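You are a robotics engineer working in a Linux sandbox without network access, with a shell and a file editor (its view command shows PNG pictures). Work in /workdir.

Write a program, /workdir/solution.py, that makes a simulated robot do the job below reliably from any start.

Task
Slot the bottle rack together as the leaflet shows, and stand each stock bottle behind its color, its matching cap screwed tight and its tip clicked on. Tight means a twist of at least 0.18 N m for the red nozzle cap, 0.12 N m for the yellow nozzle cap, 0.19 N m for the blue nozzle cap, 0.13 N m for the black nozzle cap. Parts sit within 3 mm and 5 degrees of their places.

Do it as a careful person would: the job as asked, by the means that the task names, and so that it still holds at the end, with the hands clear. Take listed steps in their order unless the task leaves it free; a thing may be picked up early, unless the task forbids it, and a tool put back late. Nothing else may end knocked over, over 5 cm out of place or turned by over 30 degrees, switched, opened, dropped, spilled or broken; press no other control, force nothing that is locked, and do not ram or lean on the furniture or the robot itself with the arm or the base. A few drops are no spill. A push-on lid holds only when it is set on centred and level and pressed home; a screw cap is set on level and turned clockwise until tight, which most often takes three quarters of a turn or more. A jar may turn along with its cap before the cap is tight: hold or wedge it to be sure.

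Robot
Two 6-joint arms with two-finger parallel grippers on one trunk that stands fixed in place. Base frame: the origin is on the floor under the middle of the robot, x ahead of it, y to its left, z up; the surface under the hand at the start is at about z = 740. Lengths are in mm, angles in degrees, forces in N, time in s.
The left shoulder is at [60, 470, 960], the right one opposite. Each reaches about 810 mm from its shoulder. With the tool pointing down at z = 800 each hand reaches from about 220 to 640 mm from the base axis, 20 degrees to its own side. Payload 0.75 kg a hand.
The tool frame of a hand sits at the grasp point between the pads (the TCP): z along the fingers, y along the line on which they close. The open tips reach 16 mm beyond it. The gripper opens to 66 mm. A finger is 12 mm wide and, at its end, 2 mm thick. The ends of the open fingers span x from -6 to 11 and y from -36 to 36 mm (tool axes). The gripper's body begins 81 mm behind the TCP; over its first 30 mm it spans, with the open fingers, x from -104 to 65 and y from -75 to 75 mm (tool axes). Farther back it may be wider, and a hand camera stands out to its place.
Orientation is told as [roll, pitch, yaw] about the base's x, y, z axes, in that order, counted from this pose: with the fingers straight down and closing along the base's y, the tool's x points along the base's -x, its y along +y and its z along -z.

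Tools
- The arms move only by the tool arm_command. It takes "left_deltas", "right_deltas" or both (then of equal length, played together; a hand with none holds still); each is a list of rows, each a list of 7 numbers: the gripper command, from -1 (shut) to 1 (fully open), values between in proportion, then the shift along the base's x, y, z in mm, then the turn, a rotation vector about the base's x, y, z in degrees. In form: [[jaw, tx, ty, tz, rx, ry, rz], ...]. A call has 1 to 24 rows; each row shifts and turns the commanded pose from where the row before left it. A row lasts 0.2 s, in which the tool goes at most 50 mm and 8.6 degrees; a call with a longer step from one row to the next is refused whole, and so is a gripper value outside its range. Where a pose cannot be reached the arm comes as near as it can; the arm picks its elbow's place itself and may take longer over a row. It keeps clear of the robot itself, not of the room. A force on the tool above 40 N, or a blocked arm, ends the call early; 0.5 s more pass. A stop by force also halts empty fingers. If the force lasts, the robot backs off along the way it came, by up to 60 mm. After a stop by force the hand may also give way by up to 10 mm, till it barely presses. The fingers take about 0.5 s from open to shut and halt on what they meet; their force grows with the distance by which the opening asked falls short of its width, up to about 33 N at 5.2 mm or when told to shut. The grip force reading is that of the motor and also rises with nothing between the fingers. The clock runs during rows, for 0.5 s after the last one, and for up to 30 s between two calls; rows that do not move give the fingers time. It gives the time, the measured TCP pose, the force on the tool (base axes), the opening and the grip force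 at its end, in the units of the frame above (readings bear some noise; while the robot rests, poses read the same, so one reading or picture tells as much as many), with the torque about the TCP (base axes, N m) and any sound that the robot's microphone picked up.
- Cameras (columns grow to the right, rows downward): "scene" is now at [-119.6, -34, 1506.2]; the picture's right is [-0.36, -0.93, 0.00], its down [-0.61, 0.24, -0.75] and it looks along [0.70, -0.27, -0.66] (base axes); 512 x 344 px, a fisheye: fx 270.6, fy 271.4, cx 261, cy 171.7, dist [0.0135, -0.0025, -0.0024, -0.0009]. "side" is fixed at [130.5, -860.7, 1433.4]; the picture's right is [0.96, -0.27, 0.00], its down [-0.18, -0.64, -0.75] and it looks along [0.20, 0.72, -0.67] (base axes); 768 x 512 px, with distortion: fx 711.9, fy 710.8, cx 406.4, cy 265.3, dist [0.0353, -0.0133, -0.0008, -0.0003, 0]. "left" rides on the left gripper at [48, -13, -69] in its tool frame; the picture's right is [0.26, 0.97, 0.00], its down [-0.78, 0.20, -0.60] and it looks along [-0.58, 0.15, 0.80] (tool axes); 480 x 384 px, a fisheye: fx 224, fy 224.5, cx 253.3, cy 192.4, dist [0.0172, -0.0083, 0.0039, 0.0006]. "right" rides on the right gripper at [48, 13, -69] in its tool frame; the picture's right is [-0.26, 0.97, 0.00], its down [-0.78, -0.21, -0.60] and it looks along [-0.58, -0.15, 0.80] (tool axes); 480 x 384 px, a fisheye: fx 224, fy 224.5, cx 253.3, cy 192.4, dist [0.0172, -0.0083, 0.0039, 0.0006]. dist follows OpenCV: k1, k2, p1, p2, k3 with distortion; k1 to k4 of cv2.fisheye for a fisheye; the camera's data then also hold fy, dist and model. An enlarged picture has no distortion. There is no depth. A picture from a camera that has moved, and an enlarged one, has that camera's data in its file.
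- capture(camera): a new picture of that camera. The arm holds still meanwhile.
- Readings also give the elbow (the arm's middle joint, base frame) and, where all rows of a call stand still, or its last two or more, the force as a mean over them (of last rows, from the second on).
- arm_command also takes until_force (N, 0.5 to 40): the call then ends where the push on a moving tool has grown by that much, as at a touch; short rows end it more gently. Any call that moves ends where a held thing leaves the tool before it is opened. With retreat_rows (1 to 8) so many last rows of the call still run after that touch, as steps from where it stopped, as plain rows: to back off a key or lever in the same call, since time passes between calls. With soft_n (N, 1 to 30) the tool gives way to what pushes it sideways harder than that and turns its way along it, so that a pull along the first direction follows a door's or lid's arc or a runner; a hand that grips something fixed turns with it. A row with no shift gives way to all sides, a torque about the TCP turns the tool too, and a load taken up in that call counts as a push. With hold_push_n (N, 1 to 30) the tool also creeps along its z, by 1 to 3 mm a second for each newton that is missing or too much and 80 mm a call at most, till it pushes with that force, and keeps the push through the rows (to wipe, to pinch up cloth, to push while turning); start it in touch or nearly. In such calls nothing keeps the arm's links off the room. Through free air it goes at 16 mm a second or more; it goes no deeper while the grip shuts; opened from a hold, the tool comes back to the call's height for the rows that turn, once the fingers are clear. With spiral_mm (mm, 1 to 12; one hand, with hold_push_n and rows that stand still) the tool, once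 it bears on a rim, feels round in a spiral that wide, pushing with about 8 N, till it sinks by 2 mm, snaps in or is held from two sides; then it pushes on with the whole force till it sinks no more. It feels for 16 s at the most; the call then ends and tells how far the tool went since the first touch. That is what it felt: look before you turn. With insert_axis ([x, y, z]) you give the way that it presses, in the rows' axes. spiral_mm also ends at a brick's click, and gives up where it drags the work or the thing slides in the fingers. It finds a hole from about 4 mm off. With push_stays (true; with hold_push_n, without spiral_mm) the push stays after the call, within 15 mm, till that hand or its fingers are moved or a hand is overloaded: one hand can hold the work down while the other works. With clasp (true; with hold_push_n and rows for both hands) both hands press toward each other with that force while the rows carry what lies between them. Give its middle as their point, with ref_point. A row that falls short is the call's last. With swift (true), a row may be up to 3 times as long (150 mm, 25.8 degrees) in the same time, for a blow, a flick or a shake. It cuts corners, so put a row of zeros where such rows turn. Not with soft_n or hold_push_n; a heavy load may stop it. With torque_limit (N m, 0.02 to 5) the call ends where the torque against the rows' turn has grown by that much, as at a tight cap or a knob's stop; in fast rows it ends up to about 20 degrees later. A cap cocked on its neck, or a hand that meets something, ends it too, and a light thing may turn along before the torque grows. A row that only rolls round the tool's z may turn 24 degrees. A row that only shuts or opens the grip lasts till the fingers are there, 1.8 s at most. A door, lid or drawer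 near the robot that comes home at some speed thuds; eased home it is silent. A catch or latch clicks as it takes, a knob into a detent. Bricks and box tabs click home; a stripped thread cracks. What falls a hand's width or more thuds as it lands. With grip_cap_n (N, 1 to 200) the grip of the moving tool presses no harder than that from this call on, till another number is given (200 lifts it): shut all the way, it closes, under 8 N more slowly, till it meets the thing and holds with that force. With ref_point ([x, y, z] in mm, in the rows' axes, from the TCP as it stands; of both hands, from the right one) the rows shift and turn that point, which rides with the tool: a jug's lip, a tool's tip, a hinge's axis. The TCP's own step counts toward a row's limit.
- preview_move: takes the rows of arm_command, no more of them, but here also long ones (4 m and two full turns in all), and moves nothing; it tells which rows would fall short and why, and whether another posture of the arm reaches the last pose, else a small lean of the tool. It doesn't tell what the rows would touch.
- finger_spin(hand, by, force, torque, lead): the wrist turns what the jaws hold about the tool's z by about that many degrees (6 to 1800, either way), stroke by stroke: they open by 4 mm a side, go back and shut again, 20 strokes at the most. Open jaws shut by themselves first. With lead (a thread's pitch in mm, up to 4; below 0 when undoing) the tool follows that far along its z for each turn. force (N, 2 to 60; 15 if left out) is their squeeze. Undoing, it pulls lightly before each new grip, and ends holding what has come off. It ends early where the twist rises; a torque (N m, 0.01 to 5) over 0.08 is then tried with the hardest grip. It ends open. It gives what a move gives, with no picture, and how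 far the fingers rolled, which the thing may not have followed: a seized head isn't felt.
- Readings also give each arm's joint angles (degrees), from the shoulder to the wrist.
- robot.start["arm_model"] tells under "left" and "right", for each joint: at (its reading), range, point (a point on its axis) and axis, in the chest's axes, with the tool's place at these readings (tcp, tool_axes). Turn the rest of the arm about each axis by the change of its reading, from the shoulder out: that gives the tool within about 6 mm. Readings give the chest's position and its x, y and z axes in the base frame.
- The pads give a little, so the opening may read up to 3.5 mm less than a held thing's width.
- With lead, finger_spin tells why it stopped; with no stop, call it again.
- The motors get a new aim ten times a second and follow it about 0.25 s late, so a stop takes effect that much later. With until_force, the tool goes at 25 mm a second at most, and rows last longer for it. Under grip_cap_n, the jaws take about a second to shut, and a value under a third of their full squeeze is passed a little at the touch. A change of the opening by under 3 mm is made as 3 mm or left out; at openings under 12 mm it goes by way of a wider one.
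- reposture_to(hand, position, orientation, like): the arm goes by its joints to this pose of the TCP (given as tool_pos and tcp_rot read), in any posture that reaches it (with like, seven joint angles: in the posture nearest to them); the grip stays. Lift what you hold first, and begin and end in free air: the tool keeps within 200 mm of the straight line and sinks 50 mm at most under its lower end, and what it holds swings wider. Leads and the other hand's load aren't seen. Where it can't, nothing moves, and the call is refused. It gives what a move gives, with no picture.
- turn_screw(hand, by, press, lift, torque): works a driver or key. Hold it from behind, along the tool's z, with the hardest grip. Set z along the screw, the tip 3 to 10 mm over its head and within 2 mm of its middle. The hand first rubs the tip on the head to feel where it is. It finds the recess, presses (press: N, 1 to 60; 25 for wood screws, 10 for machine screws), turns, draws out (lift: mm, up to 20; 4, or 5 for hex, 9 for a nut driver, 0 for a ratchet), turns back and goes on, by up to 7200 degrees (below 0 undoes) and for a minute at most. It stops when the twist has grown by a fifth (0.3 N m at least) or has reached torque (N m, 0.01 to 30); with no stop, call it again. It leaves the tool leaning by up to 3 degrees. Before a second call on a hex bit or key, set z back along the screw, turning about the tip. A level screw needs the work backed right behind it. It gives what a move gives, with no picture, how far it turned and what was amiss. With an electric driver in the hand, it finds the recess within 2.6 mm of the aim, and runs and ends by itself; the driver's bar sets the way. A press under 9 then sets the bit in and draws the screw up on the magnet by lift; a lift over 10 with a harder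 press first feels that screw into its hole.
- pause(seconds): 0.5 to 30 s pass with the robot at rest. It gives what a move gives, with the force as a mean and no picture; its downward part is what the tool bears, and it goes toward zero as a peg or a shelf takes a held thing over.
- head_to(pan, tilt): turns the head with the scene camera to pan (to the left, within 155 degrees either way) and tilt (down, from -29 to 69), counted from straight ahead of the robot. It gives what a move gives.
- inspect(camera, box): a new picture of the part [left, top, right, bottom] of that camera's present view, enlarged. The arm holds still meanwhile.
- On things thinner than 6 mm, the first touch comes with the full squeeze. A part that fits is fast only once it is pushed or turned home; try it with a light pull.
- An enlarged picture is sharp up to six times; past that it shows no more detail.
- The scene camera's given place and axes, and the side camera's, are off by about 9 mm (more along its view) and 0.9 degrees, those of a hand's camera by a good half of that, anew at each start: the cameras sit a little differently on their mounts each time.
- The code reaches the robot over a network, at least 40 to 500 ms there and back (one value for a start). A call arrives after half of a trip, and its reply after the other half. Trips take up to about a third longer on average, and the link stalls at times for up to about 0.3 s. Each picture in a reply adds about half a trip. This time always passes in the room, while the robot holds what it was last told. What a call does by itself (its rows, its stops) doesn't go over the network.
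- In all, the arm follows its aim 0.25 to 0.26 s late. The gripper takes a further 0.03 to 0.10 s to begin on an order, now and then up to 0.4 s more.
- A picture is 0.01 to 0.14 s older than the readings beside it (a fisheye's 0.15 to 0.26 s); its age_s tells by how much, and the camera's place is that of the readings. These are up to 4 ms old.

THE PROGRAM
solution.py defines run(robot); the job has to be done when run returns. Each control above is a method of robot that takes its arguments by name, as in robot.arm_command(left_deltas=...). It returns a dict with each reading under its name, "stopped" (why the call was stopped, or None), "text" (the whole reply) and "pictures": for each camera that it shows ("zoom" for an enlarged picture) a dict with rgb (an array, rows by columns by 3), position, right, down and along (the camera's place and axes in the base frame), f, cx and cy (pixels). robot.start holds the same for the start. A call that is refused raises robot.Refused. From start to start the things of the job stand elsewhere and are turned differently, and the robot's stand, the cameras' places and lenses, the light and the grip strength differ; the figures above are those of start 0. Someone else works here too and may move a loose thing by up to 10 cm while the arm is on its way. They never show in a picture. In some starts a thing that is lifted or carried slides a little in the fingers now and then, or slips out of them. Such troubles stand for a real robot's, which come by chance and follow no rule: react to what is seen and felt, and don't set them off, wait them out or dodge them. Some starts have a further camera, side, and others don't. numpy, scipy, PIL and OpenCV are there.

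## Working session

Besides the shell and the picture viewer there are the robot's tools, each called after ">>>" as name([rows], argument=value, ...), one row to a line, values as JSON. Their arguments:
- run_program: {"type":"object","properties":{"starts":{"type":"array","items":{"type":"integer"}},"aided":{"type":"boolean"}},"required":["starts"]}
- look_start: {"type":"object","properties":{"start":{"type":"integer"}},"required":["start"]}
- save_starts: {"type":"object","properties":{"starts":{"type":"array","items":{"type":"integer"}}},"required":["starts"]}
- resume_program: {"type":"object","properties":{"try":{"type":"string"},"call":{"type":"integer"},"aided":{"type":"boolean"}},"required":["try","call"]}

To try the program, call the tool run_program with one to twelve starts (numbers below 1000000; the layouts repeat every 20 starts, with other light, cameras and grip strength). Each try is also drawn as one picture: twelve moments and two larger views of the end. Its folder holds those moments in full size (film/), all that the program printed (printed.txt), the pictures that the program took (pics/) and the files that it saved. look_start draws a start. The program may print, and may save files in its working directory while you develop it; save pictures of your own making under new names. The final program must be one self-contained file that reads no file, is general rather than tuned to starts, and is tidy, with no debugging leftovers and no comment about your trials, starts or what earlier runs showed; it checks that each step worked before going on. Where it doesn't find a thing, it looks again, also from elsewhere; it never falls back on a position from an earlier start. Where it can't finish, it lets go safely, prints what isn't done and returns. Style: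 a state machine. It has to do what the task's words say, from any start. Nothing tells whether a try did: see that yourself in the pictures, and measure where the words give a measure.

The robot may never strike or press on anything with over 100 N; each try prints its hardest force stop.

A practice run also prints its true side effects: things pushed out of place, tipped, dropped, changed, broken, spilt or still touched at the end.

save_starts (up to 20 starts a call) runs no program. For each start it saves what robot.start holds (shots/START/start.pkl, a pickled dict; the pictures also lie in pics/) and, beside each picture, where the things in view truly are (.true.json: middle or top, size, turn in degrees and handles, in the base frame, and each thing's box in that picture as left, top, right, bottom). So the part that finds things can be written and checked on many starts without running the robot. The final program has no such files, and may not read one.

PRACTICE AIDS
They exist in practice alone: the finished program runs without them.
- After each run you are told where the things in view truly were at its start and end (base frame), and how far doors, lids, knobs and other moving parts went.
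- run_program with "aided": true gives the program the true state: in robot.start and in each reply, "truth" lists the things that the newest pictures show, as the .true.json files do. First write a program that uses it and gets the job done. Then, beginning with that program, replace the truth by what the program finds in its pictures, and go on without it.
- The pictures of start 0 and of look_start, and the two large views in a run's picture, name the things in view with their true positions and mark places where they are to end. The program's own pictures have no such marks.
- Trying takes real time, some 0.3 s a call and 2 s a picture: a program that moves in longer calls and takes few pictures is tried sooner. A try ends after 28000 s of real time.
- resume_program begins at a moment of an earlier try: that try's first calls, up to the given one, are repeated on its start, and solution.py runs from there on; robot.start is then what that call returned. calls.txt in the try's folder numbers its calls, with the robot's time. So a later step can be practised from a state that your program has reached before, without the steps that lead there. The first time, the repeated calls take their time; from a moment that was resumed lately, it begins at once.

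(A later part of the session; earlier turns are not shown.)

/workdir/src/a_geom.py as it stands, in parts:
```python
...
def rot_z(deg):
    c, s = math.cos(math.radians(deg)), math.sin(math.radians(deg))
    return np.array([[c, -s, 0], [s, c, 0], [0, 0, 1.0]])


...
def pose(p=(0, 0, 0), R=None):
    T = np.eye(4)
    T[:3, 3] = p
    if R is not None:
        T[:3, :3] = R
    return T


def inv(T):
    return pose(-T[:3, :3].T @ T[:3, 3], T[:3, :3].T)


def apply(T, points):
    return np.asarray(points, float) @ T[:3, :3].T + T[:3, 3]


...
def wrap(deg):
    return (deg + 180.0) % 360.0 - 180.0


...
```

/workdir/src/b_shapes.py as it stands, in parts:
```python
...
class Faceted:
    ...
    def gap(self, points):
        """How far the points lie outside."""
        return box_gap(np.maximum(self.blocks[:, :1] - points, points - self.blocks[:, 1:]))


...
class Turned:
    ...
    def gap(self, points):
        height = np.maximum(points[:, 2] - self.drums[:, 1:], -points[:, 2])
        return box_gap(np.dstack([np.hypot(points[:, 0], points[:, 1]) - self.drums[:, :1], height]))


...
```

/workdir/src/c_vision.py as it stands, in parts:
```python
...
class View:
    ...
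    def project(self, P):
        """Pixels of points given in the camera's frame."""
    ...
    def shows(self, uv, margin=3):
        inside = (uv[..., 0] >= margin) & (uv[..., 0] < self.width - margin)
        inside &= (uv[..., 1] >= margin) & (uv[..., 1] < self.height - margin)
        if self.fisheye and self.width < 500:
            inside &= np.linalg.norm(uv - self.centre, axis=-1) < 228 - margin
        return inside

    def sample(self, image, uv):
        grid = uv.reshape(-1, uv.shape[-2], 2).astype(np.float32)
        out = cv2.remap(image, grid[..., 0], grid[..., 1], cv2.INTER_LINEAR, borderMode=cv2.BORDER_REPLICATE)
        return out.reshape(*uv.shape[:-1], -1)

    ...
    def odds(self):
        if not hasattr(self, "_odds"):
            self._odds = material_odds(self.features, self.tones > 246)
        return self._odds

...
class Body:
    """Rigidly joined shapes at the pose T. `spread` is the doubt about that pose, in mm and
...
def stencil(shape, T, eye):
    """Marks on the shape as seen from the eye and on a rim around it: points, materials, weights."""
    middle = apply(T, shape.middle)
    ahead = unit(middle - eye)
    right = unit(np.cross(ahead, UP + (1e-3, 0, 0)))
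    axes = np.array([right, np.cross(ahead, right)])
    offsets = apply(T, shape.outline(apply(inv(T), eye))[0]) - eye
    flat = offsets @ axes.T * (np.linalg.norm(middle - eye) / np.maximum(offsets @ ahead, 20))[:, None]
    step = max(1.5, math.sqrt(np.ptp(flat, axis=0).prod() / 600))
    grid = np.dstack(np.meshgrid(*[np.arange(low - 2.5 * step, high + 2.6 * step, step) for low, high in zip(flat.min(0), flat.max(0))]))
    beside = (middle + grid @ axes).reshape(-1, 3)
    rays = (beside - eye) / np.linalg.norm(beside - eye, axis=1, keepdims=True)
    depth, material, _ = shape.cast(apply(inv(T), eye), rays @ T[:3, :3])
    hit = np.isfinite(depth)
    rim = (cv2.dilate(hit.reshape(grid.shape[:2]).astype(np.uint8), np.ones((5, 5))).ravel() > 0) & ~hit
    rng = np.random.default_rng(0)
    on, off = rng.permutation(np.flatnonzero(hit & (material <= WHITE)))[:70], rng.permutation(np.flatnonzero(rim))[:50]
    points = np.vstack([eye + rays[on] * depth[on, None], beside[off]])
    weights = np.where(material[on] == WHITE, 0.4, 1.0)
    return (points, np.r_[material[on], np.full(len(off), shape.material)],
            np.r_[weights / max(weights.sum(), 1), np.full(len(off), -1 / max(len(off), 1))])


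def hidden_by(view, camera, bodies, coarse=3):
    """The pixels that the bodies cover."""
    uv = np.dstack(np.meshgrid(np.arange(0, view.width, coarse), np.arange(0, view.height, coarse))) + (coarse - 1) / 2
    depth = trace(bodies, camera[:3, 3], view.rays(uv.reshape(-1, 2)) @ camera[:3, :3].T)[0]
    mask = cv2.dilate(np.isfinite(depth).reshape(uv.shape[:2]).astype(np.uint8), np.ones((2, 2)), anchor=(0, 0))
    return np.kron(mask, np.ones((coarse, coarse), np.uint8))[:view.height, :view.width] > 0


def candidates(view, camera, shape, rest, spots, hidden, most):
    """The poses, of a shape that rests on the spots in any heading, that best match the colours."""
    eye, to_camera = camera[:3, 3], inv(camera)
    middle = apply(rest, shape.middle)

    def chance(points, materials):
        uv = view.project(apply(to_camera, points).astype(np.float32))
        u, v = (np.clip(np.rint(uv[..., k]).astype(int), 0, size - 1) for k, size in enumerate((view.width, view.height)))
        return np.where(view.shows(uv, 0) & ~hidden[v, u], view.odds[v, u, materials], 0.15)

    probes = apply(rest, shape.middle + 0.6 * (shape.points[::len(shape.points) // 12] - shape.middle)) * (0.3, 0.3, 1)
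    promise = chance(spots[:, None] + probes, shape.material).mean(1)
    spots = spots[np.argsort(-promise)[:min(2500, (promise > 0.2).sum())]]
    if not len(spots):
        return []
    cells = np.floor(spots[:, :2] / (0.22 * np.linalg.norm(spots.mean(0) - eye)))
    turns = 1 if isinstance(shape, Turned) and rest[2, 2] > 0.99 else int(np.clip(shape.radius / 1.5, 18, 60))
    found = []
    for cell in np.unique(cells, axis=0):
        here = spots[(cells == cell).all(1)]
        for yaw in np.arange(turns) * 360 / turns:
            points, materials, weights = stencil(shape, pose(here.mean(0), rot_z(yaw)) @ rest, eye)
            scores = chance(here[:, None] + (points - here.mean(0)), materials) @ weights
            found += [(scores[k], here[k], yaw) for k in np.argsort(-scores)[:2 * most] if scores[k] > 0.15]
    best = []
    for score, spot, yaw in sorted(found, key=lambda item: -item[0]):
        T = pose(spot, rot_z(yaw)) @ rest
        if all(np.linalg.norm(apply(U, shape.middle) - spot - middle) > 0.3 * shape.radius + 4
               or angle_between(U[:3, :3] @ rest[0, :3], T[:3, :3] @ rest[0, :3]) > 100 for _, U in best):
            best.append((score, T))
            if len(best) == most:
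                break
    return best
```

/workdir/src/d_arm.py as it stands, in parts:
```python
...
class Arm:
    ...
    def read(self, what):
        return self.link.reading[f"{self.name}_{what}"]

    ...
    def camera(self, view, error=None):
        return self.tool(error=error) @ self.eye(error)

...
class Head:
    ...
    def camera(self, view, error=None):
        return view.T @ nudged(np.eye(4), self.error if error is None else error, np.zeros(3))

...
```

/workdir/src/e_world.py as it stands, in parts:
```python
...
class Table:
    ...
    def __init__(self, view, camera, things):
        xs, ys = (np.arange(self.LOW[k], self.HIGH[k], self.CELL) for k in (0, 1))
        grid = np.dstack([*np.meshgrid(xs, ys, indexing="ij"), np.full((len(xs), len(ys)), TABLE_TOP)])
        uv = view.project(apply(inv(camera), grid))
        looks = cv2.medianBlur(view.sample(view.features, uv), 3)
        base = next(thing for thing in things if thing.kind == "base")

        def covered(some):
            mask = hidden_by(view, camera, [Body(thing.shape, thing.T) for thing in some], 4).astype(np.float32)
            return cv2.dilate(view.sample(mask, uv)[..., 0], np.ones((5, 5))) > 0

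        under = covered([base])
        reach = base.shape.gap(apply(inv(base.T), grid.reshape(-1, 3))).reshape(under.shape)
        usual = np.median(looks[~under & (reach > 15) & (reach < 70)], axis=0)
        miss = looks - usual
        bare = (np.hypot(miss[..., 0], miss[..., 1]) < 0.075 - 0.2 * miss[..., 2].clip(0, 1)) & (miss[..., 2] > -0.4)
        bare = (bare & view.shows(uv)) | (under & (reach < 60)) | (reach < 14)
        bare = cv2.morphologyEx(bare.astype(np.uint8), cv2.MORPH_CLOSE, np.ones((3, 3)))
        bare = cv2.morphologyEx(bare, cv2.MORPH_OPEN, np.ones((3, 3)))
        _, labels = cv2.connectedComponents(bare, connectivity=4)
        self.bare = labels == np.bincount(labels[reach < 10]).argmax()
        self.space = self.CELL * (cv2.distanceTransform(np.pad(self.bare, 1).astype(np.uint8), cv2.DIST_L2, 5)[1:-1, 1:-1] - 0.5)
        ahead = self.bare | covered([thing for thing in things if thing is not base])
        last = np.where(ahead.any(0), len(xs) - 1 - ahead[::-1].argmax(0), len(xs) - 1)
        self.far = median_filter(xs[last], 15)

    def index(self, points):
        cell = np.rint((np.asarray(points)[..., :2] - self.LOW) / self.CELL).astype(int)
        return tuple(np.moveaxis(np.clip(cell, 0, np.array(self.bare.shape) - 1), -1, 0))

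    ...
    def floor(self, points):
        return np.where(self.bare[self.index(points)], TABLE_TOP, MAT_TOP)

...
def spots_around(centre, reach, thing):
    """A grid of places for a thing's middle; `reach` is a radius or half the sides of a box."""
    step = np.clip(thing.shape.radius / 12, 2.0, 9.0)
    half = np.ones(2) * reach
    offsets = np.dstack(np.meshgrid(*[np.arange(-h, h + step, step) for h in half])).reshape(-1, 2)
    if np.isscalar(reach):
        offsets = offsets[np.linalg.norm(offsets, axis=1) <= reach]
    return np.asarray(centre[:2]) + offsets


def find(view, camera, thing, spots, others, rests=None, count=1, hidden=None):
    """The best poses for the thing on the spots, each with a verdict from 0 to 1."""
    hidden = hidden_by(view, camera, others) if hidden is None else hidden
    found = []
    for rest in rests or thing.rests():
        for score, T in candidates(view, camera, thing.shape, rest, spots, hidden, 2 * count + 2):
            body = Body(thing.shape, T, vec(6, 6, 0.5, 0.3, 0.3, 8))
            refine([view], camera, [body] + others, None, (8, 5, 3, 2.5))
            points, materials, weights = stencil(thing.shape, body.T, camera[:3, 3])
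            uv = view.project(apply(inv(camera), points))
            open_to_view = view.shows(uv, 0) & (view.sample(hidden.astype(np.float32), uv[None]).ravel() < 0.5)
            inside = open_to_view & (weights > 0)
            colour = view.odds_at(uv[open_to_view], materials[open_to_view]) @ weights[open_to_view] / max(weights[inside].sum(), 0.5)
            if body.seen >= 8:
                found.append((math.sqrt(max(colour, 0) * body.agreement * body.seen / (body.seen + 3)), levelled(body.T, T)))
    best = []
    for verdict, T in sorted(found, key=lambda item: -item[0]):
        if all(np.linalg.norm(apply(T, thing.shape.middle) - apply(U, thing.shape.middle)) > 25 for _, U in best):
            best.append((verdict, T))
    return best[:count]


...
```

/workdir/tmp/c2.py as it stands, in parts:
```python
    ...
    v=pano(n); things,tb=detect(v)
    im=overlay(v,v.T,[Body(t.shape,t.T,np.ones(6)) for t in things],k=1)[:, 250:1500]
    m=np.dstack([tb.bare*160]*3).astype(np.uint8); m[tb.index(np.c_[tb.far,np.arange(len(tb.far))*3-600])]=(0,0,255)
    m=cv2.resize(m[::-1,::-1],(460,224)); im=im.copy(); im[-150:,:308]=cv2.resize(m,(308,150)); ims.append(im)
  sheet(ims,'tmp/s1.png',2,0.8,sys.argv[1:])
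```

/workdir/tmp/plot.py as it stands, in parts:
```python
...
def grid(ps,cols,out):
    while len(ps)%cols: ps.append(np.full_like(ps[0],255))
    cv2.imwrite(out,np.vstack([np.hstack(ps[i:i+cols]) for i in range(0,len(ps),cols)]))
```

View /workdir/tmp/s1.png

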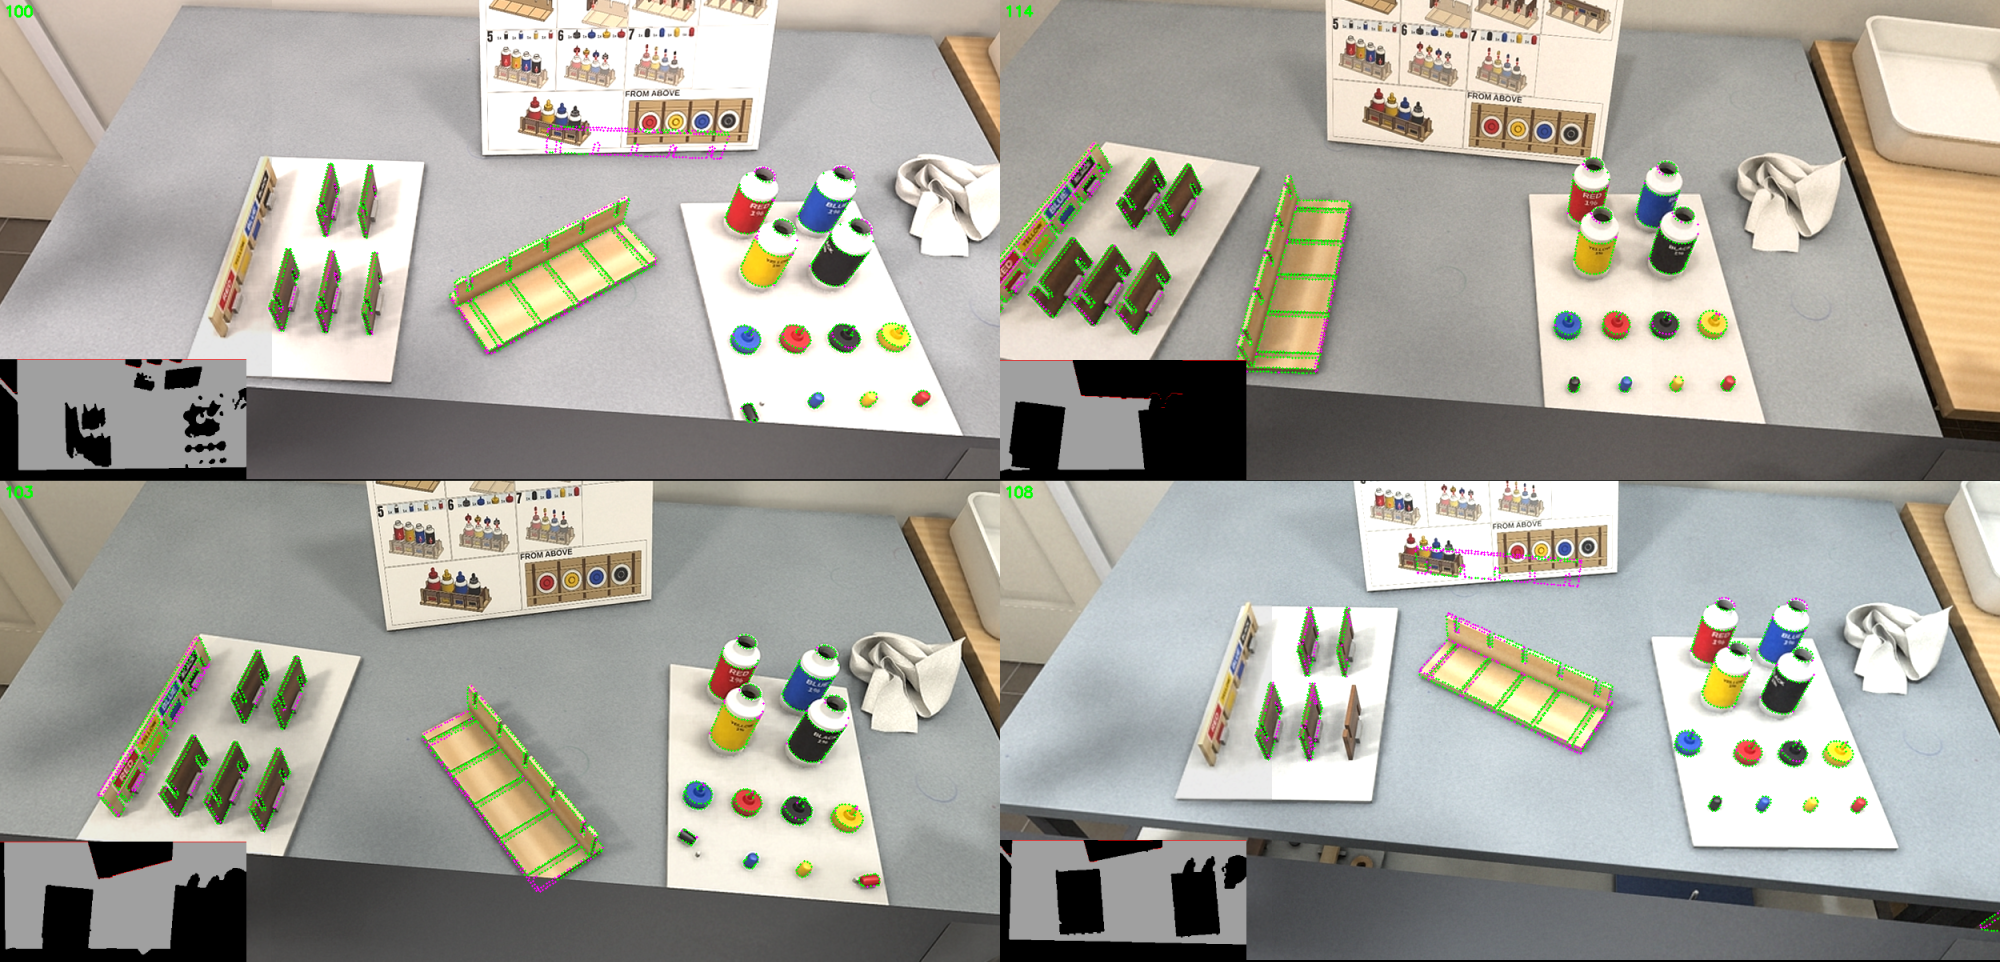

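```bash
cd /workdir; python3 - <<'E'
s=open('src/c_vision.py').read()
a=s.index('def candidates(')
s=s[:a]+'''def candidates(view, camera, shape, rest, spots, hidden, most):
    """The poses, of a shape that rests on the spots in any heading, that best match the colours."""
    eye, to_camera = camera[:3, 3], inv(camera).astype(np.float32)
    rng = np.random.default_rng(0)

    def chance(points, materials):
        uv = view.project(points.astype(np.float32) @ to_camera[:3, :3].T + to_camera[:3, 3])
        u, v = (np.clip(np.rint(uv[..., k]).astype(int), 0, size - 1) for k, size in enumerate((view.width, view.height)))
        return np.where(view.shows(uv, 0) & ~hidden[v, u], view.odds[v, u, materials], 0.12)

    def polished(spot, yaw):
        points, materials, weights = stencil(shape, pose(spot, rot_z(yaw)) @ rest, eye)
        best = np.zeros(3)
        for scale in (1.0, 0.5, 0.25):
            tries = np.vstack([best, best + scale * rng.standard_normal((90, 3)) * (stride, stride, 180 / turns * (turns > 1))])
            flat = ((points - spot) @ (1, 1j, 0)) * np.exp(1j * np.radians(tries[:, 2:])) + tries[:, :1] + 1j * tries[:, 1:2]
            scores = chance(np.dstack([flat.real + spot[0], flat.imag + spot[1], points[:, 2] + 0 * flat.real]), materials) @ weights
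            best = tries[scores.argmax()]
        return scores.max(), spot + (best[0], best[1], 0), yaw + best[2]

    def distinct(found, count):
        best = []
        for score, spot, yaw in sorted(found, key=lambda item: -item[0]):
            if len(best) < count and all(np.linalg.norm(spot - s) > 0.3 * shape.radius + 4 or abs(wrap(yaw - y)) > 100 for _, s, y in best):
                best.append((score, spot, yaw))
        return best

    stride = spot_stride(shape)
    probes = apply(rest, shape.middle + 0.7 * (shape.points[::len(shape.points) // 16] - shape.middle)) * (0.15, 0.15, 1)
    paints = {shape.material} | {label[4] for label in getattr(shape, "labels", ())[1:]}
    promise = sum(chance(spots[:, None] + probes, paint) - 0.12 * (paint != shape.material) for paint in paints).mean(1)
    spots = spots[promise > min(0.3, 0.6 * promise.max(initial=0) + 0.05) - 0.12 * (len(paints) - 1)]
    if not len(spots):
        return []
    spots = spots[rng.permutation(len(spots))[:1500]]
    cells = np.floor(spots[:, :2] / (0.35 * np.linalg.norm(spots.mean(0) - eye)))
    turns = 1 if isinstance(shape, Turned) and rest[2, 2] > 0.99 else int(np.clip(shape.radius / 2, 16, 40))
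    found = []
    for cell in np.unique(cells, axis=0):
        here = spots[(cells == cell).all(1)]
        for yaw in np.arange(turns) * 360 / turns:
            points, materials, weights = stencil(shape, pose(here.mean(0), rot_z(yaw)) @ rest, eye)
            scores = chance(here[:, None] + (points - here.mean(0)), materials) @ weights
            found += [(scores[k], here[k], yaw) for k in np.argsort(-scores)[:most] if scores[k] > 0.1]
    found = [polished(spot, yaw) for _, spot, yaw in distinct(found, 2 * most + 10)]
    return [pose(spot, rot_z(yaw)) @ rest for _, spot, yaw in distinct(found, most)]


def spot_stride(shape):
    return float(np.clip(shape.radius / 10, 2.5, 10.0))
'''
s=s.replace("np.ptp(flat, axis=0).prod() / 600))","np.ptp(flat, axis=0).prod() / 400))")
open('src/c_vision.py','w').write(s)
s=open('src/e_world.py').read()
s=s.replace("for score, T in candidates(","for T in candidates(").replace("step = np.clip(thing.shape.radius / 12, 2.0, 9.0)","step = spot_stride(thing.shape)")
a=s.index("        looks = cv2.medianBlur"); b=s.index("        self.space =")
s=s[:a]+'''        looks = view.sample(cv2.GaussianBlur(view.features, (0, 0), 1.2), uv)
        base = next(thing for thing in things if thing.kind == "base")

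        def covered(some):
            mask = hidden_by(view, camera, [Body(thing.shape, thing.T) for thing in some], 4).astype(np.float32)
            return cv2.dilate(view.sample(mask, uv)[..., 0], np.ones((5, 5))) > 0

        reach = base.shape.gap(apply(inv(base.T), grid.reshape(-1, 3))).reshape(uv.shape[:2])
        under = (covered([base]) & (reach < 60)) | (reach < 18)
        miss = looks - np.median(looks[~under & (reach < 70)], axis=0)
        change = cv2.morphologyEx(looks, cv2.MORPH_GRADIENT, np.ones((3, 3))).max(-1)
        even = change < max(0.075, 2.5 * np.median(change[~under & (reach < 70)]))
        bare = even & (np.hypot(miss[..., 0], miss[..., 1]) < 0.09) & (miss[..., 2] > -0.55) & view.shows(uv)
        bare = cv2.morphologyEx((bare | under).astype(np.uint8), cv2.MORPH_OPEN, np.ones((6, 6)), anchor=(-1, -1))
        _, labels = cv2.connectedComponents(bare, connectivity=4)
        bare = (labels == np.bincount(labels[reach < 10]).argmax()).astype(np.uint8)
        self.bare = cv2.dilate(cv2.morphologyEx(bare, cv2.MORPH_CLOSE, np.ones((9, 9))), np.ones((3, 3))) > 0
'''+s[b:]
s=s.replace("np.ones((6, 6)), anchor=(-1, -1))","np.ones((7, 7)))")
open('src/e_world.py','w').write(s)
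E
export OMP_NUM_THREADS=1 OPENBLAS_NUM_THREADS=1; sed -i "s#sheet(ims,'tmp/s1.png',2,0.8,sys.argv\[1:\])#sheet(ims,'tmp/s_%s.png'%sys.argv[1],1,0.6,sys.argv[1:])#; s#im\[-150:,:308\]=cv2.resize(m,(308,150))#im[:224,:460]=m#; s#\[:, 250:1500\]#[:, 100:1500]#" tmp/c2.py
time (python3 tmp/c2.py 100 114 103 108 102 > tmp/a.txt & python3 tmp/c2.py 105 110 112 117 119 > tmp/b.txt; wait); cat tmp/a.txt tmp/b.txt | sed 's/\(...\)[a-z]\{3\} /\1 /g'; python3 -c "
import cv2,numpy as np
cv2.imwrite('tmp/s1.png',np.hstack([cv2.imread('tmp/s_100.png'),cv2.imread('tmp/s_105.png')]))"
```

```text
bas 0.84/0.49(4.7s) rai 0.41/0.25(3.8s) div 0.44/0.25(1.8s) red 0.79/0.28(0.7s) yel 0.84/0.24(0.4s) blu 0.80/0.23(0.5s) bla 0.81/0.25(0.7s) red 0.88(0.5s) yel 0.85(0.3s) blu 0.91/0.14(0.4s) bla 0.72/0.11(0.5s) red 0.83(0.6s) yel 0.77(0.6s) blu 0.85(0.8s) bla 0.64/0.38(1.6s)
bas 0.86/0.49(5.9s) rai 0.65/0.48(3.8s) div 0.75(2.1s) red 0.72/0.35(0.4s) yel 0.88/0.33(0.4s) blu 0.83/0.40(0.5s) bla 0.88/0.25(0.8s) red 0.85/0.15(0.4s) yel 0.80/0.11(0.5s) blu 0.88/0.14(0.5s) bla 0.69/0.15(0.7s) red 0.79(0.7s) yel 0.61(0.6s) blu 0.80(0.8s) bla 0.70/0.37(2.0s)
bas 0.83/0.33(3.8s) rai 0.69/0.36(4.4s) div 0.64(2.0s) red 0.73/0.33(0.4s) yel 0.90/0.24(0.4s) blu 0.83/0.37(0.5s) bla 0.86/0.34(0.5s) red 0.90/0.23(0.5s) yel 0.86/0.16(0.4s) blu 0.91/0.16(0.4s) bla 0.81(0.4s) red 0.84(0.7s) yel 0.78(0.6s) blu 0.85(0.7s) bla 0.68/0.49(1.8s)
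bas 0.85/0.27(4.3s) rai 0.39/0.27(3.5s) div 0.40(1.4s) red 0.70/0.19(0.4s) yel 0.86/0.25(0.4s) blu 0.70/0.19(0.4s) bla 0.85/0.27(0.5s) red 0.87/0.19(0.5s) yel 0.82/0.15(0.4s) blu 0.85/0.22(0.5s) bla 0.70/0.37(0.7s) red 0.79(1.0s) yel 0.69(1.0s) blu 0.79/0.39(1.4s) bla 0.64/0.53(2.4s)
bas 0.85/0.24(4.2s) rai 0.61/0.34(4.0s) div 0.57/0.35(1.8s) red 0.64/0.29(0.3s) yel 0.87/0.14(0.2s) blu 0.79/0.22(0.4s) bla 0.77/0.31(0.7s) red 0.84(0.3s) yel 0.85(0.3s) blu 0.91/0.17(0.3s) bla 0.73/0.35(0.6s) red 0.77(0.7s) yel 0.65(0.5s) blu 0.78/0.26(1.0s) bla 0.61/0.51(1.4s)
bas 0.87/0.42(3.8s) rai 0.64/0.37(4.4s) div 0.62/0.42(1.9s) red 0.67/0.29(0.5s) yel 0.88/0.24(0.4s) blu 0.65/0.27(0.4s) bla 0.87/0.26(0.6s) red 0.89/0.15(0.6s) yel 0.82/0.16(0.3s) blu 0.91/0.16(0.4s) bla 0.74/0.38(0.6s) red 0.80(0.6s) yel 0.79(0.7s) blu 0.82/0.23(0.8s) bla 0.69/0.50(1.7s)
bas 0.82/0.36(4.2s) rai 0.56/0.26(4.3s) div 0.45/0.19(1.8s) red 0.77/0.25(0.3s) yel 0.81/0.25(0.6s) blu 0.78/0.28(0.4s) bla 0.83/0.26(0.8s) red 0.84/0.22(0.5s) yel 0.80/0.12(0.5s) blu 0.85/0.16(0.3s) bla 0.67/0.14(0.5s) red 0.75(0.6s) yel 0.72(0.6s) blu 0.76(0.6s) bla 0.57/0.25(1.3s)
bas 0.92/0.37(3.3s) rai 0.73/0.28(4.2s) div 0.72/0.43(2.2s) red 0.66/0.29(0.6s) yel 0.91/0.27(0.5s) blu 0.93/0.42(0.6s) bla 0.93/0.23(0.8s) red 0.91/0.16(0.4s) yel 0.83/0.18(0.4s) blu 0.91/0.15(0.4s) bla 0.81/0.15(0.5s) red 0.80(0.6s) yel 0.70(0.6s) blu 0.79(0.7s) bla 0.71/0.44(2.1s)
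bas 0.75/0.56(3.3s) rai 0.43/0.29(3.7s) div 0.51/0.37(1.6s) red 0.60/0.31(0.4s) yel 0.84/0.25(0.5s) blu 0.73/0.17(0.4s) bla 0.81/0.26(0.6s) red 0.83/0.17(0.5s) yel 0.73/0.13(0.3s) blu 0.86/0.14(0.3s) bla 0.71/0.39(0.6s) red 0.71(0.6s) yel 0.52(0.6s) blu 0.77/0.33(0.7s) bla 0.56/0.53(1.7s)
bas 0.87/0.32(3.6s) rai 0.69/0.39(4.2s) div 0.47/0.34(2.4s) red 0.61/0.33(0.5s) yel 0.90/0.27(0.4s) blu 0.78/0.31(0.4s) bla 0.88/0.30(0.5s) red 0.89/0.12(0.3s) yel 0.86/0.16(0.3s) blu 0.91/0.17(0.3s) bla 0.77/0.10(0.6s) red 0.83(0.6s) yel 0.78(0.6s) blu 0.83(0.6s) bla 0.76/0.38(1.6s)
real	1m44.319s
user	3m14.504s
sys	0m5.988s
```

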